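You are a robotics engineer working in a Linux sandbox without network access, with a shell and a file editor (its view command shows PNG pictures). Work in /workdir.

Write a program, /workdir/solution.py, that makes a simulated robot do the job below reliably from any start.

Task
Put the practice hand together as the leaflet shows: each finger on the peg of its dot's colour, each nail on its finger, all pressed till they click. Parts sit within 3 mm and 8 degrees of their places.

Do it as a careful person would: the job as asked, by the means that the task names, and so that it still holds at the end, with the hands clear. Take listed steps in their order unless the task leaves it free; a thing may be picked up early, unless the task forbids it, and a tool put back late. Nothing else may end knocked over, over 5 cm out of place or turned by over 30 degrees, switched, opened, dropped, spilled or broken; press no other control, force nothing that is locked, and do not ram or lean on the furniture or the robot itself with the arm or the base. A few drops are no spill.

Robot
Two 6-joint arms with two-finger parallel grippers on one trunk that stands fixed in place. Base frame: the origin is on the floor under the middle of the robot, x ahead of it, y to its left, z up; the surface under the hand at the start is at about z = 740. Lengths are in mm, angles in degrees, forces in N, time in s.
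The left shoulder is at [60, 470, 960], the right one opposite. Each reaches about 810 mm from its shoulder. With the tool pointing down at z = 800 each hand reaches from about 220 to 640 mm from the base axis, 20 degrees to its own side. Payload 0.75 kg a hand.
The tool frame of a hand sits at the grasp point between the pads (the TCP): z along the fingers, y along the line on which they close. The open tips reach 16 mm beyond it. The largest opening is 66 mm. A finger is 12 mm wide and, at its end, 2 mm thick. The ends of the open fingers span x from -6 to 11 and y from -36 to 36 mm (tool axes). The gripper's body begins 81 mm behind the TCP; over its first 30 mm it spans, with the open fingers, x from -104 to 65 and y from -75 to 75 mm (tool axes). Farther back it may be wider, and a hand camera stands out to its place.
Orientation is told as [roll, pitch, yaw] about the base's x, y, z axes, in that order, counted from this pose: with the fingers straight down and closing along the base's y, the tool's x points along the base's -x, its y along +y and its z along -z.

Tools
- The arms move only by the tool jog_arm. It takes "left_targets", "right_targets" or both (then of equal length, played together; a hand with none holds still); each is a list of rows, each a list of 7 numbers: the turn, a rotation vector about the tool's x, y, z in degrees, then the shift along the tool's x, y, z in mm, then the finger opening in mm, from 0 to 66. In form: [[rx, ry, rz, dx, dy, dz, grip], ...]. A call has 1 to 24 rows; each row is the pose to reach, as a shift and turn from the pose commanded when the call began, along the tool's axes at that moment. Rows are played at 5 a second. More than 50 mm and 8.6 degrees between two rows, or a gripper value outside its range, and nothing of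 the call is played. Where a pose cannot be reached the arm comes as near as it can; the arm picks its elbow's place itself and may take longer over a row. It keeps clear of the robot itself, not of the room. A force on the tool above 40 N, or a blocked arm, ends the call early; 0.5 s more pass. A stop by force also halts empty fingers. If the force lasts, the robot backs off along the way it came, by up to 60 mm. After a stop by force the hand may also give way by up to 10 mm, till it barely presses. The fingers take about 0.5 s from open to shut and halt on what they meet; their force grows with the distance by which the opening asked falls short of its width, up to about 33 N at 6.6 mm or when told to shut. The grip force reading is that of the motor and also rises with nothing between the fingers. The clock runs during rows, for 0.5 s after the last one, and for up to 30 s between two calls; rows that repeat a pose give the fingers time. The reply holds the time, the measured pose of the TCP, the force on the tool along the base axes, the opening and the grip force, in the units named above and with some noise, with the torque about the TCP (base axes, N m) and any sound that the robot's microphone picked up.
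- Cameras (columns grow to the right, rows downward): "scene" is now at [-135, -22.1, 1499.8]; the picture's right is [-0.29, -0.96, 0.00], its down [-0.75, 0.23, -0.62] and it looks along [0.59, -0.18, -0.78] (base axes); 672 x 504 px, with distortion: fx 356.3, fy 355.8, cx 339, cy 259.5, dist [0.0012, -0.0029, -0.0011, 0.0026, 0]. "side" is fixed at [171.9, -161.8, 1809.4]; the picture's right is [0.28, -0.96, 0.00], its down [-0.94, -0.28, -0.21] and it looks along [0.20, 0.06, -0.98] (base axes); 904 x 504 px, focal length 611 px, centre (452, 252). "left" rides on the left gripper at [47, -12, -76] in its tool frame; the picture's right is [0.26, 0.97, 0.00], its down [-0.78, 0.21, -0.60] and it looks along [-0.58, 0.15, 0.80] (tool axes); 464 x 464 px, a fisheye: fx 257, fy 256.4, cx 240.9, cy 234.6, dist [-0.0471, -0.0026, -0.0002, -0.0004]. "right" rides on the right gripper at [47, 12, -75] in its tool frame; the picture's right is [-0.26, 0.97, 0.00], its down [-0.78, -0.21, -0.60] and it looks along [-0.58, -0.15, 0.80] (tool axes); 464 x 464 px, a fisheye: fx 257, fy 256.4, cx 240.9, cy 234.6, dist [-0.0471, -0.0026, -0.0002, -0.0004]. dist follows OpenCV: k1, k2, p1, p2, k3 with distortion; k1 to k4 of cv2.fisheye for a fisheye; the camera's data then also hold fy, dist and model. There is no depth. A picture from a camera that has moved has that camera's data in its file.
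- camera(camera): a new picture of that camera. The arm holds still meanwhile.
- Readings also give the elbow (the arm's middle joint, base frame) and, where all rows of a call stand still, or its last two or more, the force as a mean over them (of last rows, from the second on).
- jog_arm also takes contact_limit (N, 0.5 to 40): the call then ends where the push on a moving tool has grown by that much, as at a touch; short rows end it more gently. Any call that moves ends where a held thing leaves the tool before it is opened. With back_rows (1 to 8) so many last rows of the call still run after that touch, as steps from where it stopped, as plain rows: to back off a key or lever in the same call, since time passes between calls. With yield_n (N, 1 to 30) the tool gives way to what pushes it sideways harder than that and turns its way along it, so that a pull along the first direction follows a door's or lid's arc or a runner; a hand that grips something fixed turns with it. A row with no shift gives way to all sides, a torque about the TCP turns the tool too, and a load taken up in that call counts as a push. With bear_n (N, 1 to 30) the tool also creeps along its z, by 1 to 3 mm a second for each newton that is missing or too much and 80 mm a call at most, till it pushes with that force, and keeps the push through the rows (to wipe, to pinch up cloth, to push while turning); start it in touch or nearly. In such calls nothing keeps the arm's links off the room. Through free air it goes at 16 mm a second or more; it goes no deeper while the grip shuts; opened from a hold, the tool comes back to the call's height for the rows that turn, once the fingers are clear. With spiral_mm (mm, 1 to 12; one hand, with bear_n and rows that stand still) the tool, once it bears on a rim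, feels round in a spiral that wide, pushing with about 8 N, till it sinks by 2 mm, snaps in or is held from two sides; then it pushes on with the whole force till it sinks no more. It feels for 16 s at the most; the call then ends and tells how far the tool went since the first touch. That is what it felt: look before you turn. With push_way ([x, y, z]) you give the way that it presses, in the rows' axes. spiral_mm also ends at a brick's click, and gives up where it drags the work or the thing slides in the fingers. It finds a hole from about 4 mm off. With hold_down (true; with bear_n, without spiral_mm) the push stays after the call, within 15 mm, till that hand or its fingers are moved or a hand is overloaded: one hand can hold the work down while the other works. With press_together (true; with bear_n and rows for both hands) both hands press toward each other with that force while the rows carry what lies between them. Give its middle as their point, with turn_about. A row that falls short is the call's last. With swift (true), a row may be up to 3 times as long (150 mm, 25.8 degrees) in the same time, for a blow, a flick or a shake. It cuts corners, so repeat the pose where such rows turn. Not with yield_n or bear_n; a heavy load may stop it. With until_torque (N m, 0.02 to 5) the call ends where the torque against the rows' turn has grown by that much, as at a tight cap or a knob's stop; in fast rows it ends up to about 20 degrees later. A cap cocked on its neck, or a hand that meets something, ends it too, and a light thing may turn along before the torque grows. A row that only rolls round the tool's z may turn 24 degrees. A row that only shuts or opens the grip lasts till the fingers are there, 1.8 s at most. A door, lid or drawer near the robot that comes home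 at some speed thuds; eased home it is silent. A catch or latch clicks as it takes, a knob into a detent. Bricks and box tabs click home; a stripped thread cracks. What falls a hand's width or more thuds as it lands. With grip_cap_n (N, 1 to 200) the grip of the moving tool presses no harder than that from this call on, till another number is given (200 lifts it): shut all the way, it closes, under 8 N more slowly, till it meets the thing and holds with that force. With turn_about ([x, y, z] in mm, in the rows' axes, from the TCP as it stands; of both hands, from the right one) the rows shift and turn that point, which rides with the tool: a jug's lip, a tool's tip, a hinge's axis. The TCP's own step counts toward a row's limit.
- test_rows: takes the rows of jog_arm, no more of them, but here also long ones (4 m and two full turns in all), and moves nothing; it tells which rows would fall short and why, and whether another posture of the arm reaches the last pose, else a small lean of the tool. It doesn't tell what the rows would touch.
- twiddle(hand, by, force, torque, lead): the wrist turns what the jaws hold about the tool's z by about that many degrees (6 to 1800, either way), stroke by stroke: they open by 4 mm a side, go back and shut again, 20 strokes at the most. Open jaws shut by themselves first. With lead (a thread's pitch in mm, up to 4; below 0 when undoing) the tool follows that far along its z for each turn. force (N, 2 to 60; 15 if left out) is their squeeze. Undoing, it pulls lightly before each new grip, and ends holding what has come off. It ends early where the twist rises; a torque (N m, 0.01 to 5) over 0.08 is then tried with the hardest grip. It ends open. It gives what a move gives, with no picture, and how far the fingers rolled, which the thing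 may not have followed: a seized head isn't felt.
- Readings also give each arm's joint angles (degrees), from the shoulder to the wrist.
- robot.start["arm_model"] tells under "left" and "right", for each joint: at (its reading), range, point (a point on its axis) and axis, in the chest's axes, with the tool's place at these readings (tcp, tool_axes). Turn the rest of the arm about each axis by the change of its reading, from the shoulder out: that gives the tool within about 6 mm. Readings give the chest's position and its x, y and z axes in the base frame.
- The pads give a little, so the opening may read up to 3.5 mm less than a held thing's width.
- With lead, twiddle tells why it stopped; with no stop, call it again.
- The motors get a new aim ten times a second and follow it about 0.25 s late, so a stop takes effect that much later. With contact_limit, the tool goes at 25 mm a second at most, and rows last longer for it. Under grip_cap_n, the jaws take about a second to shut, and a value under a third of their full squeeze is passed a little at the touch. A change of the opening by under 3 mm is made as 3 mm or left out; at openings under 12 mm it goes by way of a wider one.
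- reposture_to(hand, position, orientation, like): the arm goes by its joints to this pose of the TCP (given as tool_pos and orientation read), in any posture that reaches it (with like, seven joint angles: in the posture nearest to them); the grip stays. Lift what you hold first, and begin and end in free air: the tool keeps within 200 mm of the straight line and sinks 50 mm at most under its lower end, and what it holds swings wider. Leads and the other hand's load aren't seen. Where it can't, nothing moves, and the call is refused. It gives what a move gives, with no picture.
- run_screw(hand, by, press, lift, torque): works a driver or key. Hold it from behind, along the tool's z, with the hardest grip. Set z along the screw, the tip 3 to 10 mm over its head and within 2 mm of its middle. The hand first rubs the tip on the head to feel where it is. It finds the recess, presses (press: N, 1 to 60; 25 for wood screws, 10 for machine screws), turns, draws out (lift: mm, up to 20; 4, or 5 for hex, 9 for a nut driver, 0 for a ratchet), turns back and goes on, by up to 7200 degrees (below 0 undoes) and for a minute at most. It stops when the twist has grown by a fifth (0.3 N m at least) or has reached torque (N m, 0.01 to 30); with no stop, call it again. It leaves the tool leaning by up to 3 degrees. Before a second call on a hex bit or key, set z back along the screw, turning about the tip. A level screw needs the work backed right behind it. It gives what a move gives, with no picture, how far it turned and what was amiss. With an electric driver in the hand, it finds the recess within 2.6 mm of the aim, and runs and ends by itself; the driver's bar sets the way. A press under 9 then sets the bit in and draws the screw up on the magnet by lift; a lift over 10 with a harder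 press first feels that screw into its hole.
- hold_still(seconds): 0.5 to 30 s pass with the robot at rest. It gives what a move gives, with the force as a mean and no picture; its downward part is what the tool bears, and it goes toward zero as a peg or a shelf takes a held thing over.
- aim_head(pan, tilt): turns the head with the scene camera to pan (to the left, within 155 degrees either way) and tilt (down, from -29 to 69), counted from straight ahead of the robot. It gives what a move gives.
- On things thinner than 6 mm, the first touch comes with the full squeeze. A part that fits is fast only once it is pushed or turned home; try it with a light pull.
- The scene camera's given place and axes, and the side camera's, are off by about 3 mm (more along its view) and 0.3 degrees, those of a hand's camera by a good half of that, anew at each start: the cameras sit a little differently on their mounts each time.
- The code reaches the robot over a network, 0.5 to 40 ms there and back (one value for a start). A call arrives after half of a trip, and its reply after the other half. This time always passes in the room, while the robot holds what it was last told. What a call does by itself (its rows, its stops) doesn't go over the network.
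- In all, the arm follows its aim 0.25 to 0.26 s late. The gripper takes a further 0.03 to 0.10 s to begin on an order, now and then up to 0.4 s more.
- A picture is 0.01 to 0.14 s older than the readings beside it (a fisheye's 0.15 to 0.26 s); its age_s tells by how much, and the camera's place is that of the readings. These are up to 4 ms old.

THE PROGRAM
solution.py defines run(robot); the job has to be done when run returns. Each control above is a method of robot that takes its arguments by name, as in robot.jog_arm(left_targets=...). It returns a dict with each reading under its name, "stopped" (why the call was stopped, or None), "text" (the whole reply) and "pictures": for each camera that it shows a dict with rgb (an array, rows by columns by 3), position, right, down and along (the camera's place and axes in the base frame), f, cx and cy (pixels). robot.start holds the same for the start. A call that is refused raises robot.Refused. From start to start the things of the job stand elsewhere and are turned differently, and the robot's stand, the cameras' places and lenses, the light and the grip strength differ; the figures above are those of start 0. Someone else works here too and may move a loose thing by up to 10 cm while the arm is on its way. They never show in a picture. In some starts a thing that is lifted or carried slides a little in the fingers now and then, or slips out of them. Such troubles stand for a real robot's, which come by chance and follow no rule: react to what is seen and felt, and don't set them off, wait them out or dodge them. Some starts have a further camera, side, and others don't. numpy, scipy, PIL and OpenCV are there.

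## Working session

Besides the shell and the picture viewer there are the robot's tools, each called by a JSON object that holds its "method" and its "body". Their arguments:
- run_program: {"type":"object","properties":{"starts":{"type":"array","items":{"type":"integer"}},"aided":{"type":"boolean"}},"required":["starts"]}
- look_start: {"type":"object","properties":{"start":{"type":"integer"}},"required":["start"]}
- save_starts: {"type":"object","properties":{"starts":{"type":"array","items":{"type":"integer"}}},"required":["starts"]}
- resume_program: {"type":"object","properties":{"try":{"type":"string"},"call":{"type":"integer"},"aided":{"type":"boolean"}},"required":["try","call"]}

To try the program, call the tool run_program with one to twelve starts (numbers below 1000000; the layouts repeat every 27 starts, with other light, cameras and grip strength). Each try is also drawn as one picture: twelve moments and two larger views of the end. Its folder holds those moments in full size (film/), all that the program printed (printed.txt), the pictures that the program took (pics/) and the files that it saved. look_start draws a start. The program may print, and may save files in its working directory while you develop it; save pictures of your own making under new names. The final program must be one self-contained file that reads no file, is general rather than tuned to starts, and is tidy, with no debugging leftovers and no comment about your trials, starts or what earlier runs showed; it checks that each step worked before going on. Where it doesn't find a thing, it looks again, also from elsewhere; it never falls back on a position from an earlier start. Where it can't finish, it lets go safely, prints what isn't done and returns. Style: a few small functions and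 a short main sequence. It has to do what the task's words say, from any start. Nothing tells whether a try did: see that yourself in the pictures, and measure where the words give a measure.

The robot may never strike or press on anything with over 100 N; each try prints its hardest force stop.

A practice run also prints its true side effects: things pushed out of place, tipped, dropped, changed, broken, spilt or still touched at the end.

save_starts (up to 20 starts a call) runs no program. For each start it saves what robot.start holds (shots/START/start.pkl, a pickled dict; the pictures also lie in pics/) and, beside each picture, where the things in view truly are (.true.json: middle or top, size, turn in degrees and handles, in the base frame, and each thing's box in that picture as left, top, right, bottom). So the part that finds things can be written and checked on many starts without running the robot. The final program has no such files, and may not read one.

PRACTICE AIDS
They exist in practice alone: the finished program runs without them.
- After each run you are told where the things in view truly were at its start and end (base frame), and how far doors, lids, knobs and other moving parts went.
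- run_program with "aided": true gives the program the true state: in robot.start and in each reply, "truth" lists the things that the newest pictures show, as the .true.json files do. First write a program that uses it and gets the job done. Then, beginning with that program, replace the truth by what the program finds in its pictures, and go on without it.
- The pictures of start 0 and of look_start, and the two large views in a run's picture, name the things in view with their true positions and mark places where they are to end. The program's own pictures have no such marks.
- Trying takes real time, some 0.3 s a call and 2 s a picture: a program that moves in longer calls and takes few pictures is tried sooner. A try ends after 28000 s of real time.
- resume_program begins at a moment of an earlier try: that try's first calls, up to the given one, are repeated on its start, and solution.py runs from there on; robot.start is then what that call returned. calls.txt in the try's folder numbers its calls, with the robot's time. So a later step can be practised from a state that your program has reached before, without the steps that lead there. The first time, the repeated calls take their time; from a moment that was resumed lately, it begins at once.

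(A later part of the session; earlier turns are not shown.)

View /workdir/runs/046_start2003/film.png

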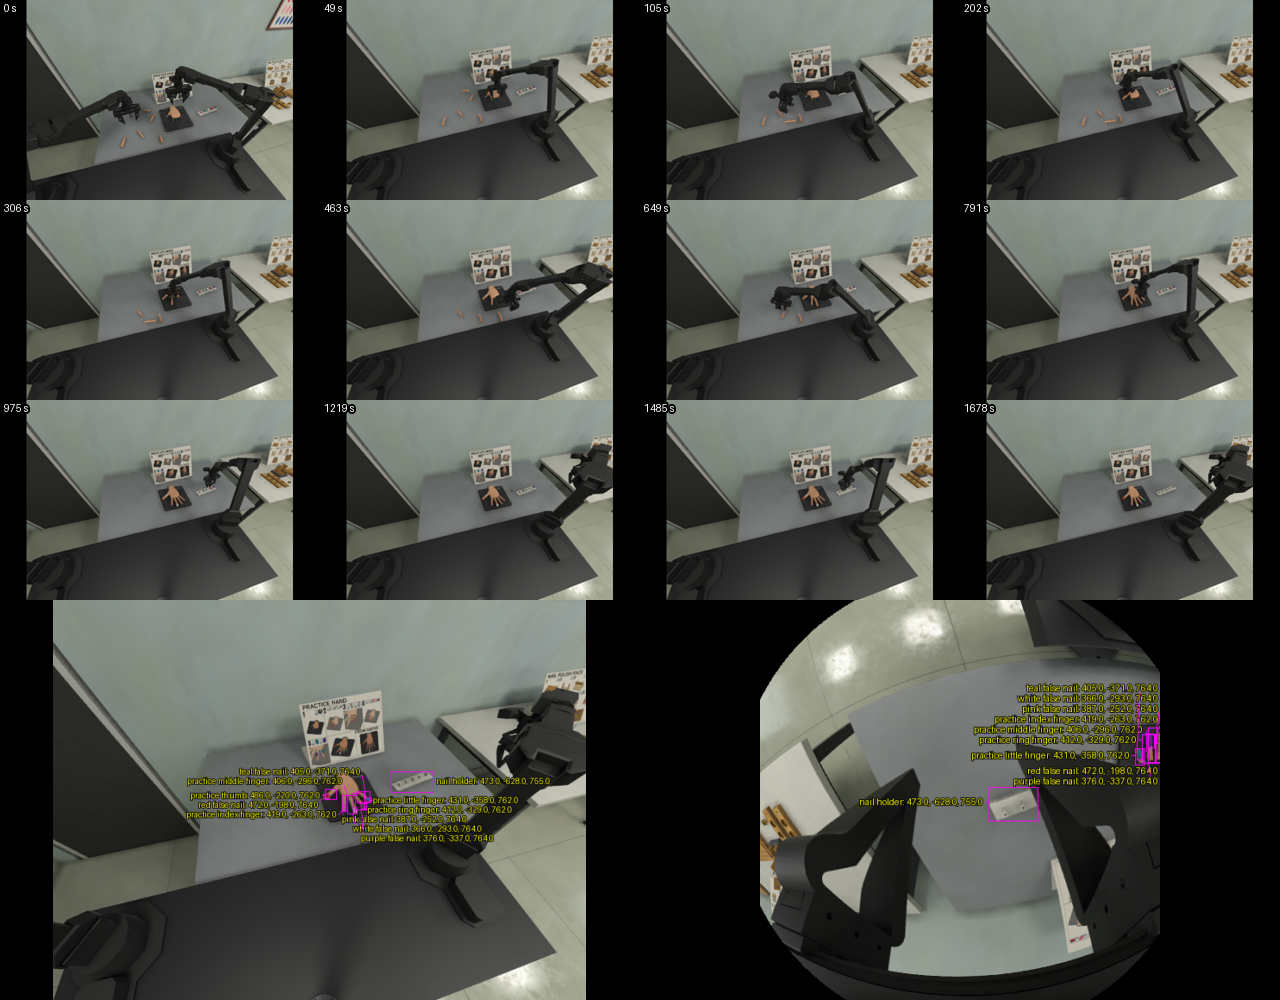

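```bash
cd /workdir && sed -n 805,829p runs/046_start2000/log.txt | cut -c1-200; echo; sed -n 1245,1263p runs/046_start2003/log.txt | cut -c1-200; echo; sed -n 165,186p runs/046_start2007/log.txt | cut -c1-200; echo;  sed -n 1058,1077p runs/046_start2010/log.txt | cut -c1-200
```

```text
         mv is_in_place r miss [3.35 1.1  4.9 ] st 493 want [ 2.71 -4.14  2.27] short [ 0.14  0.61 -0.07  0.22  0.48  0.08] trim [ 0.01  0.53  0.35  0.02  0.03 -0.  ] slack [0.15 0.34 0.01 0.23 0.16 0
   [107] find_hand base 0.92 n450 [ 1.67  0.29 -0.56  0.17  0.06  0.1 ]
   [107] find_hand base 0.92 n450 [ 0.    0.   -0.    0.06 -0.   -0.  ]
   [107] find_play other 0.97 n61 [-0.07 -0.04 -0.01 -0.   -0.   -0.08]
   [107] is_in_place pink 1.00 n38 [ 0.07 -0.05  0.11  0.02 -0.14 -0.8 ]
   -> True clicks 7 of 7 []
assemble red call 546 clock 1047.5 real 1062
fetch red call 546 clock 1047.5 real 1062
take_from_holder red call 546 clock 1047.5 real 1062
         mv travel r miss [-1.01  2.85 -1.69] st 312 want [-48.55 -26.33  46.82] short [ 0.04 -0.31 -0.02 -1.23  0.01  1.17] trim [ 0.01  0.53  0.35  0.02  0.03 -0.  ] slack [0.15 0.34 0.01 0.23 0.16 
   [108] find_holder other 0.98 n220 [ 1.15  0.05 -0.47  0.22 -0.11 -0.06]
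         mv take_from_holder r miss [ 0.83  3.52 -0.46] st 289 want [-6.36 -0.89  4.96] short [-0.09  0.02 -0.19 -1.4   0.53  1.33] trim [-0.01  0.53  0.31 -0.08  0.13  0.1 ] slack [ 0.17  0.34 -0.02 
   [109] find_holder other 0.98 n243 [ 0.84  0.21  0.17  0.17 -0.17  0.07]
         mv take_from_holder r miss [-1.33  2.39 -1.96] st 287 want [-0.04  2.36  0.2 ] short [ 0.11 -0.24 -0.27 -1.35  0.37  1.01] trim [-0.01  0.48  0.26 -0.18  0.2   0.2 ] slack [ 0.17  0.3  -0.06 
   [110] find_holder other 0.96 n239 [-0.27 -0.16  0.17  0.17 -0.16 -0.12]
take_hold right call 552 clock 1054.9 real 1069
         mv creep r miss [-1.43  4.19 -1.38] st 286 want [0.12 1.37 0.02] short [-0.02 -0.29 -0.   -1.96 -0.22  1.83] trim [-0.01  0.42  0.26 -0.28  0.16  0.3 ] slack [ 0.17  0.26 -0.06  0.45  0.06  0
         mv creep r miss [0.5  3.67 0.04] st 286 want [-0.02 -0.29 -0.  ] short [ 0.02 -0.05  0.09 -1.89 -0.11  1.71] trim [-0.01  0.42  0.26 -0.38  0.14  0.4 ] slack [ 0.17  0.27 -0.06  0.5   0.07  0
         mv creep r miss [1.24 2.09 0.04] st 286 want [ 0.02 -0.05  0.09] short [-0.05 -0.03  0.07 -0.97  0.16  0.66] trim [-0.01  0.42  0.26 -0.48  0.17  0.5 ] slack [ 0.17  0.27 -0.06  0.5   0.05  0
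         mv creep r miss [ 0.87  2.59 -0.14] st 286 want [-0.05 -0.03  0.07] short [-0.03  0.03 -0.11 -1.26  0.39  1.13] trim [-0.01  0.42  0.26 -0.58  0.25  0.6 ] slack [ 0.17  0.27 -0.06  0.5   0.11
         mv creep r miss [ 0.1   1.58 -0.17] st 286 want [-0.03  0.03 -0.11] short [ 0.05 -0.   -0.06 -0.92  0.12  0.52] trim [-0.01  0.42  0.25 -0.68  0.27  0.7 ] slack [ 0.17  0.27 -0.05  0.5   0.13
         mv creep r miss [0.54 2.5  0.04] st 286 want [ 0.05 -0.   -0.06] short [-0.02  0.04 -0.07 -1.22  0.19  0.8 ] trim [-0.01  0.42  0.25 -0.78  0.31  0.8 ] slack [ 0.17  0.27 -0.05  0.5   0.15  0
         mv creep r miss [0.54 2.5  0.04] st 286 want [-0.02  0.04 -0.07] short [-0.02  0.04 -0.07 -1.22  0.19  0.8 ] trim [-0.01  0.42  0.25 -0.88  0.35  0.9 ] slack [ 0.17  0.27 -0.05  0.5   0.18  0
TROUBLE the jaws do not get round it call 559
         mv travel r miss [-2.84  2.13 -0.57] st 417 want [-52.25 -17.61 -30.2 ] short [-0.24  0.05 -0.17  0.65 -0.69 -0.98] trim [-0.01  0.42  0.25 -0.88  0.35  0.9 ] slack [ 0.17  0.27 -0.05  0.5   

assemble teal call 769 clock 1472.2 real 1486
fetch teal call 769 clock 1472.2 real 1486
take_from_holder teal call 769 clock 1472.2 real 1486
         mv travel r miss [-3.75  6.3  -4.52] st 447 want [-56.73  -6.84  13.47] short [ 0.14 -0.07 -0.96 -1.82  0.24  1.34] trim [ 0.05  0.7   0.58  0.64  0.04 -0.47] slack [0.14 0.16 0.16 0.5  0.12 
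   [187] find_holder other 0.98 n204 [-0.   -0.13  0.27  0.1  -0.05  0.96]
         mv take_from_holder r miss [-1.52  4.41 -1.69] st 422 want [ 4.76 -2.1   5.82] short [ 0.14 -0.08 -0.29 -1.65 -0.12  1.23] trim [ 0.08  0.68  0.52  0.54  0.01 -0.37] slack [0.16 0.17 0.12 0.5
   [188] find_holder other 0.96 n184 [-0.01  0.71  0.84  0.08  0.02  0.06]
         mv take_from_holder r miss [-0.39  5.86 -1.65] st 421 want [ 0.1   1.42 -0.  ] short [-0.09 -0.18 -0.1  -1.73 -0.21  1.16] trim [ 0.06  0.65  0.52  0.44 -0.03 -0.27] slack [0.15 0.14 0.12 0.5
   [189] find_holder other 0.94 n188 [ 0.9   0.03 -0.    0.07  0.08 -0.06]
take_hold right call 775 clock 1480.0 real 1494
         mv creep r miss [-1.63  3.17 -1.34] st 420 want [-0.09  0.95  0.08] short [ 0.11 -0.04 -0.29 -1.21 -0.07  0.5 ] trim [ 0.06  0.64  0.52  0.34 -0.04 -0.17] slack [0.15 0.14 0.12 0.5  0.18 0.5 
         mv creep r miss [ 1.    4.54 -0.39] st 420 want [ 0.11 -0.04 -0.29] short [-0.14  0.   -0.11 -1.33  0.12  0.63] trim [ 0.03  0.64  0.5   0.24 -0.04 -0.07] slack [0.13 0.14 0.13 0.5  0.18 0.5 
         mv creep r miss [ 0.8   2.79 -0.19] st 420 want [-0.14  0.   -0.11] short [ 0.01  0.03 -0.11 -1.08  0.17  0.6 ] trim [ 0.03  0.64  0.47  0.14 -0.01  0.03] slack [0.13 0.14 0.15 0.5  0.21 0.5 
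         mv creep r miss [-0.1   3.32 -0.06] st 420 want [ 0.01  0.03 -0.11] short [-0.    0.   -0.02 -1.13 -0.24  0.43] trim [ 0.03  0.64  0.47  0.04 -0.06  0.12] slack [0.13 0.14 0.15 0.5  0.17 0.5 
         mv creep r miss [1.43 3.52 0.1 ] st 420 want [-0.    0.   -0.02] short [-0.05  0.04 -0.06 -1.24  0.17  0.26] trim [ 0.03  0.64  0.47 -0.06 -0.02  0.17] slack [0.13 0.14 0.15 0.5  0.15 0.5 ]
         mv creep r miss [1.43 3.18 0.1 ] st 420 want [-0.05  0.04 -0.06] short [-0.05  0.05 -0.07 -1.12  0.21  0.27] trim [ 0.03  0.64  0.47 -0.16  0.02  0.22] slack [0.13 0.14 0.15 0.5  0.18 0.5 ]
         mv creep r miss [ 1.41  2.39 -0.2 ] st 420 want [-0.05  0.05 -0.07] short [-0.07 -0.02 -0.02 -0.8   0.22  0.03] trim [ 0.03  0.64  0.47 -0.26  0.06  0.23] slack [0.13 0.14 0.15 0.5  0.21 0.5 
TROUBLE the jaws do not get round it call 782
         mv travel r miss [-3.79  1.68 -5.23] st 417 want [-39.8  -36.62   0.6 ] short [-0.02 -0.34 -0.66  0.63 -0.27  0.34] trim [ 0.03  0.64  0.47 -0.26  0.06  0.23] slack [0.13 0.14 0.15 0.5  0.21 

  look_at [300.  20.] right
   [27] look other 0.50 n8 [0. 0. 0. 0. 0. 0.]
   [27] read_dot index 0.99 n74 [0. 0. 0. 0. 0. 0.]
   at [335.5  39.2 739.5   0.    0.   29.6] []
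pick_up index right call 119 clock 224.5 real 229
         mv travel r miss [ 7.88  4.76 12.68] st 560 want [ -1.04  24.08 -31.25] short [0.23 1.06 0.43 0.71 0.64 0.04] trim [-0.   -0.06  0.09  0.03  0.09  0.01] slack [0.13 0.02 0.   0.1  0.18 0.14]
         mv pick_up r miss [ 6.3   4.97 12.69] st 559 want [0.23 1.92 0.77] short [ 0.11  1.31 -0.05  0.64  0.94 -0.  ] trim [0.02 0.04 0.08 0.13 0.19 0.01] slack [ 0.15  0.1  -0.    0.17  0.11  0.14]
   [28] refit other 1.00 n135 [ 0.05  0.1  -0.29 -0.02 -0.03 -0.14]
   [28] refit other 1.00 n135 [ 0.07 -0.08  0.42 -0.52 -0.84  0.03]
         mv pick_up r miss [4.47 4.02 8.97] st 558 want [0.12 2.93 0.26] short [-0.01  0.81  0.2   0.64  0.45 -0.33] trim [ 0.02  0.14  0.12  0.23  0.28 -0.05] slack [0.15 0.17 0.03 0.25 0.04 0.09]
   [29] refit other 1.00 n157 [ 0.9   0.97  0.48 -0.06 -0.05  0.  ]
   [29] refit other 1.00 n157 [ 0.06  0.01  0.35 -0.17 -0.75  0.08]
take_hold right call 124 clock 231.6 real 236
         mv creep r miss [2.89 4.33 8.12] st 558 want [-0.01  2.53  0.36] short [-0.01  0.85 -0.05  0.2   0.6  -0.12] trim [ 0.02  0.24  0.12  0.27  0.38 -0.08] slack [ 0.15  0.25  0.02  0.28 -0.04  0
         mv creep r miss [4.17 3.93 6.72] st 558 want [-0.01  0.85 -0.05] short [0.15 0.59 0.2  0.14 0.55 0.07] trim [ 0.02  0.34  0.12  0.3   0.48 -0.06] slack [0.15 0.32 0.02 0.3  0.04 0.1 ]
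         mv creep r miss [2.65 2.82 3.61] st 558 want [0.15 0.59 0.2 ] short [ 0.01  0.37 -0.    0.27  0.62 -0.03] trim [ 0.02  0.41  0.11  0.35  0.58 -0.06] slack [0.15 0.38 0.02 0.34 0.11 0.1 ]
         mv creep r miss [1.63 0.55 2.3 ] st 558 want [ 0.01  0.37 -0.  ] short [ 0.04  0.17  0.12  0.23 -0.04 -0.48] trim [ 0.02  0.44  0.11  0.4   0.57 -0.06] slack [0.15 0.4  0.02 0.37 0.11 0.1 ]
         mv creep r miss [1.98 1.1  2.  ] st 558 want [0.04 0.17 0.12] short [ 0.03  0.19  0.03  0.28  0.26 -0.51] trim [ 0.02  0.48  0.12  0.46  0.57 -0.16] slack [0.15 0.43 0.02 0.42 0.11 0.18]
         mv creep r miss [1.81 1.45 1.01] st 558 want [0.03 0.19 0.03] short [ 0.04 -0.24  0.69  0.17 -0.26 -0.05] trim [ 0.02  0.44  0.12  0.49  0.52 -0.17] slack [0.15 0.4  0.02 0.44 0.07 0.18]
         mv creep r miss [2.48 4.   8.53] st 558 want [ 0.04 -0.24  0.69] short [ 0.06  0.72  0.31 -0.06  0.06 -0.04] trim [ 0.02  0.54  0.18  0.48  0.53 -0.17] slack [0.15 0.32 0.07 0.43 0.06 0.18]
TROUBLE the jaws do not get round it call 131
         mv travel r miss [ 0.07  0.98 -1.9 ] st 417 want [-119.54  -63.78   48.6 ] short [-0.08 -0.47  0.12 -0.05 -0.48  0.44] trim [ 0.02  0.54  0.18  0.48  0.53 -0.17] slack [0.15 0.32 0.07 0.43 0.

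   -> True clicks 9 of 9 []
assemble purple call 679 clock 1310.7 real 1359
fetch purple call 679 clock 1310.7 real 1359
take_from_holder purple call 679 clock 1310.7 real 1359
         mv travel r miss [-1.48  2.71 -3.13] st 256 want [-40.16 -12.42  19.32] short [-0.13 -0.53 -0.27 -0.88  0.49  0.28] trim [-0.    0.53  0.39 -0.49  0.26  0.35] slack [0.17 0.19 0.15 0.38 0.3  
   [140] find_holder other 0.88 n166 [ 0.16  0.02 -0.65 -0.02 -0.04  0.27]
         mv take_from_holder r miss [-1.07  4.16 -4.44] st 243 want [-18.88   0.82   2.34] short [-0.22 -0.91 -0.24 -1.2   0.53  1.29] trim [-0.05  0.43  0.34 -0.59  0.36  0.45] slack [0.21 0.12 0.12 
   [141] find_holder other 0.93 n159 [ 0.87  0.43  0.17 -0.21  0.04 -0.  ]
         mv take_from_holder r miss [-1.3   3.28 -3.67] st 241 want [-0.12  1.86  0.23] short [ 0.06 -0.71 -0.29 -1.46  0.57  1.72] trim [-0.04  0.33  0.28 -0.69  0.46  0.55] slack [0.2  0.04 0.07 0.5
   [142] find_holder other 0.94 n145 [-0.23  0.99  0.23 -0.21 -0.03  0.09]
take_hold right call 685 clock 1318.5 real 1367
         mv creep r miss [ 0.23  4.56 -2.58] st 240 want [ 0.06  1.25 -0.05] short [-0.21 -0.64  0.02 -1.91  0.08  1.76] trim [-0.04  0.23  0.28 -0.79  0.47  0.65] slack [ 0.2  -0.03  0.07  0.5   0.14
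         mv creep r miss [ 0.35  3.51 -2.39] st 240 want [-0.21 -0.64  0.02] short [-0.16 -0.61  0.05 -1.52  0.13  1.16] trim [-0.07  0.13  0.28 -0.89  0.47  0.75] slack [0.22 0.04 0.07 0.5  0.14 0.47
         mv creep r miss [-0.78  2.99 -2.39] st 240 want [-0.16 -0.61  0.05] short [-0.03 -0.55 -0.05 -1.3   0.08  0.8 ] trim [-0.07  0.03  0.28 -0.99  0.49  0.85] slack [0.23 0.12 0.07 0.5  0.15 0.5 
         mv creep r miss [-0.01  3.   -1.19] st 240 want [-0.03 -0.55 -0.05] short [-0.01 -0.27 -0.03 -1.53 -0.02  0.93] trim [-0.07 -0.02  0.28 -1.    0.49  0.95] slack [0.23 0.16 0.07 0.5  0.15 0.5 
         mv creep r miss [ 1.48  2.75 -0.48] st 240 want [-0.01 -0.27 -0.03] short [-0.16 -0.1  -0.03 -1.38  0.21  0.64] trim [-0.07 -0.04  0.28 -1.    0.49  1.  ] slack [0.23 0.17 0.07 0.5  0.15 0.5 
         mv creep r miss [ 1.28  1.21 -0.49] st 240 want [-0.16 -0.1  -0.03] short [ 0.02 -0.15  0.05 -0.96  0.19  0.25] trim [-0.07 -0.07  0.28 -1.    0.53  1.  ] slack [0.23 0.2  0.07 0.5  0.18 0.5 
         mv creep r miss [ 0.81  3.06 -0.29] st 240 want [ 0.02 -0.15  0.05] short [-0.26 -0.06 -0.02 -1.14 -0.03  0.43] trim [-0.07 -0.08  0.28 -1.    0.52  1.  ] slack [0.23 0.2  0.07 0.5  0.17 0.5 
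TROUBLE the jaws do not get round it call 692
         mv travel r miss [-4.42  0.97  1.24] st 417 want [-33.25 -10.63 -39.9 ] short [ 0.2   0.46 -0.24  0.56 -0.45 -0.6 ] trim [-0.07 -0.08  0.28 -1.    0.52  1.  ] slack [0.23 0.2  0.07 0.5  0.17 
```

```bash
cd /workdir && wc -l a_geo.py b_see.py c_arm.py d_find.py e_bench.py f_look.py g_take.py h_job.py && cat c_arm.py
```

```text
  279 a_geo.py
  177 b_see.py
  213 c_arm.py
   98 d_find.py
  153 e_bench.py
  161 f_look.py
  185 g_take.py
  184 h_job.py
 1450 total
# ------------------------------------------------------------------ moving

class Link:
    """The robot's controls. It counts the parts heard to click in, less those heard to come loose."""

    def __init__(self, robot):
        self.robot, self.start, self.clicks = robot, robot.start, 0

    def call(self, control, **arguments):
        try:
            reply = getattr(self.robot, control)(**arguments)
        except self.robot.Refused as refusal:
            raise Trouble("refused: %s" % refusal)
        sounds = " ".join(line for line in reply["text"].splitlines() if line.startswith("heard"))
        self.clicks += sounds.count("snap") - sounds.count("pop")
        return reply

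    def picture(self, camera):
        return View(self.call("camera", camera=camera)["pictures"][camera])


class Arm:
    """One arm: its kinematics, the errors of its joint readings and the slack of its joints."""

    JOINTS = [0, 1, 3, 4, 5, 6]
    STIFFNESS = np.array([260, 260, 315, 85, 85, 85]) * 1000 * np.radians(1) ** 2

    def __init__(self, link, name):
        self.link, self.name = link, name
        start, model = link.start, link.start["arm_model"][name]
        chest = frame(start["chest axes"], start["chest position"])
        self.zero = np.array(model["at"])[self.JOINTS]
        self.limits = np.array(model["range"])[self.JOINTS].T
        self.points = place(chest, model["point"])[self.JOINTS]
        self.axes = unit(np.array(model["axis"])[self.JOINTS] @ chest[:3, :3].T)
        self.home = chest @ frame(model["tool_axes"], model["tcp"])
        self.shoulder = self.points[1]
        self.read(start)
        self.aim, self.grip = self.q, 66.0
        self.mount = inv(self.forward(self.q)) @ View(start["pictures"][name]).pose
        self.offset, self.trim, self.slack = np.zeros(6), np.zeros(6), np.array([.13, .1, .03, .13, .2, .13])
        self.hold, self.calibrated = None, False
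        self.relax()

    def forward(self, q, slopes=False):
        pose, points, axes = np.eye(4), [], []
        for point, axis, angle in zip(self.points, self.axes, q - self.zero):
            points.append(place(pose, point))
            axes.append(pose[:3, :3] @ axis)
            turn = twist(*point, *axis * angle)
            turn[:3, 3] = place(turn, -point)
            pose = pose @ turn
        pose = pose @ self.home
        if slopes:
            return pose, np.c_[np.radians(np.cross(axes, pose[:3, 3] - points)), axes].T
        return pose

    def solve(self, goal, q=None):
        """Joint angles for a pose; without a first guess, those of the elbow-up posture."""
        if q is None:
            wrist = place(goal, (0, 0, -200)) - self.shoulder
            bearing = np.degrees(np.arctan2(wrist[1], wrist[0])) * self.axes[0, 2]
            q = np.array([bearing, 20, 80, 0, 80, wrap(bearing - heading(goal @ DOWN) * self.axes[0, 2])])
        scale = np.array([1, 1, 1, 3.5, 3.5, 3.5])
        for _ in range(40):
            pose, slope = self.forward(q, True)
            error = np.r_[goal[:3, 3] - pose[:3, 3], untwist(goal @ inv(pose))[3:]] * scale
            if norm(error) < 1e-3:
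                break
            slope = slope * scale[:, None]
            step = np.linalg.solve(slope.T @ slope + 1e-3 * np.eye(6), slope.T @ error)
            q = q + step * min(1, 20 / np.abs(step).max())
        return q

    def read(self, reply):
        self.reply = reply
        pose = twist(*reply[self.name + "_tool_pos"])
        pose[:3, :3] = Rotation.from_euler("xyz", reply[self.name + "_orientation"], degrees=True).as_matrix()
        self.q = self.solve(pose @ DOWN, np.array(reply[self.name + "_joint angles"])[self.JOINTS])
        self.width = reply[self.name + "_gripper_width"]
        self.force = np.array(reply[self.name + "_force"])

    @property
    def pose(self):
        return self.forward(self.q + self.offset)

    def play(self, aims, rest=1):
        """Send the motors through these joint angles, the tool going straight from one to the next."""
        path, last = [], self.aim
        for aim in aims:
            a, b = self.forward(last)[:3, 3], self.forward(aim)[:3, 3]
            turn = max(norm(self.forward(q, True)[1][3:] @ (aim - last)) for q in np.linspace(last, aim, 3))
            count = int(max(norm(b - a) / 46, turn / 8)) + 1
            for share in np.arange(1, count + 1) / count:
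                path.append(self.forward(last + (aim - last) * share))
                path[-1][:3, 3] = a + (b - a) * share
            last = aim
        path += path[-1:] * rest
        for first in range(0, len(path), 24):
            poses, origin = path[first:first + 24], inv(self.forward(self.aim))
            if not self.jog([np.roll(untwist(origin @ pose), 3) for pose in poses]):
                return False
            self.aim = self.solve(poses[-1], self.q)
        return True

    def jog(self, rows, **options):
        """Play rows; whether they ran to their end."""
        targets = [[*map(float, row), float(self.grip)] for row in rows]
        self.read(self.link.call("jog_arm", **{self.name + "_targets": targets}, **options))
        if self.reply["stopped"]:
            self.aim = self.q
        if self.hold is not None and self.width < 3:
            self.hold = None
            raise Slip(self.pose[:2, 3])
        return not self.reply["stopped"]

    def stretch(self, pose):
        return norm(pose[..., :3, 3] - 200 * pose[..., :3, 2] - self.shoulder, axis=-1)

    def reaches(self, pose, stretch=585):
        """Whether a pose lies comfortably inside the arm's range."""
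        if not 200 < self.stretch(pose) < stretch:
            return False
        q = self.solve(pose)
        return (norm(untwist(inv(pose) @ self.forward(q))) < .1 and q[4] > 20 and abs(q[3]) < 70
                and (np.abs(q - self.limits) > (5, 3, 5, 10, 10, 15)).all() and (q == q.clip(*self.limits)).all())

    def drawn_in(self, pose):
        """A pose, brought nearer to the shoulder if it is out of reach."""
        out = place(pose, (0, 0, -200)) - self.shoulder
        excess = max(0, norm(out[:2]) - np.sqrt(585 ** 2 - out[2] ** 2))
        return twist(*-unit(out[:2]) * excess) @ pose

    def joints_for(self, goal):
        near = norm(untwist(inv(self.pose) @ goal)[3:]) < 20 and norm(self.pose[:3, 3] - goal[:3, 3]) < 100
        q = self.solve(goal, self.q + self.offset if near else None)
        if norm(untwist(inv(goal) @ self.forward(q))) > .1 or q[2] < 8:
            raise Trouble("a pose is out of reach")
        return q - self.offset

    def bearing(self, q, force):
        """The turn of each motor's aim that adds an upward force at the tool."""
        return self.forward(q, True)[1][2] * force / self.STIFFNESS

    def lead(self, q, way=0):
        """How far the motors have to aim beyond the joints to bear the arm, and to move each joint a given way."""
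        sag = self.bearing(q, 10.6) * (1, 1, 1, .3, .3, .3)
        return sag + self.trim + way * (self.slack + .62 * np.abs(sag))

    def move(self, goal, pace=99.0, last=1.0, via=(), touching=False):
        """Go straight to a pose, taking up the joints' slack first; pace and last step in degrees a row."""
        stations = [self.q] + [self.joints_for(pose) for pose in via]
        start, q = stations[-1], self.joints_for(goal)
        way = np.clip((q - start) / .1, -1, 1)
        aims = [station + self.lead(station) for station in stations[1:] for _ in range(2)]
        aims += list(np.linspace(aims[-1] if via else self.aim, start + self.lead(start, way), 4 if pace < 2 else 2)[1:])
        total = left = np.abs(q - start).max() + 1e-6
        while left > 0:
            left = max(0, left - min(pace, max(last, .45 * left)))
            station = q - (q - start) * left / total
            aims.append(station + self.lead(station, way))
        if not self.play(aims):
            raise Trouble("the %s arm met something" % self.name)
        short = np.clip(q - self.q, -.5, .5) * (np.abs(q - start) > .1) * (last < 1 and not touching)
        self.trim = np.clip(self.trim + .2 * short, -1, 1)
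        self.slack = np.clip(self.slack + .15 * way * short, -.2, .5)

    def creep(self, goal, within=.5):
        """Move slowly, again and again, till the jaws' tips are where they should be; how far off they stay."""
        for left in range(7, -1, -1):
            miss = norm((place(self.pose, (0, 0, TIP_Z)) - place(goal, (0, 0, TIP_Z))) * (1, 1, .6))
            if not left or miss < within * (1 + (left < 4)) and norm(untwist(inv(goal) @ self.pose)[3:]) < 1:
                return miss
            self.move(goal, .6, .12)

    def press(self, forces):
        """Push straight down, harder and harder, till something clicks."""
        start, clicks = self.aim, self.link.clicks
        for force in forces:
            steady = self.play([start + self.bearing(self.q, less - force) for less in (3, 0)], 2)
            if self.link.clicks > clicks or not steady:
                break
        self.play([self.q + self.lead(self.q)])

    def feel(self):
        """Bear down lightly and feel round for a hole."""
        if self.jog(np.zeros((3, 6)), bear_n=7, spiral_mm=3):
            self.relax()

    def relax(self):
        """Aim the motors at where the arm is."""
        aim = self.q + self.lead(self.q)
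        pose = self.forward(aim) @ DOWN
        turn = Rotation.from_matrix(pose[:3, :3]).as_euler("xyz", degrees=True)
        self.read(self.link.call("reposture_to", hand=self.name, position=pose[:3, 3].tolist(),
                                 orientation=turn.tolist(), like=list(self.reply[self.name + "_joint angles"])))
        self.aim = aim

    def rise(self, height):
        self.move(twist(z=height) @ self.pose, .6, .2, touching=True)

    def open(self, width):
        self.grip = width
        if not self.jog(np.zeros((4, 6))):
            raise Trouble("the jaws met something")

    def look(self):
        view = self.link.picture(self.name)
        view.pose = self.pose @ self.mount
        view.hiding = moved(jaw_shape(self.width), self.pose)
        return view
```

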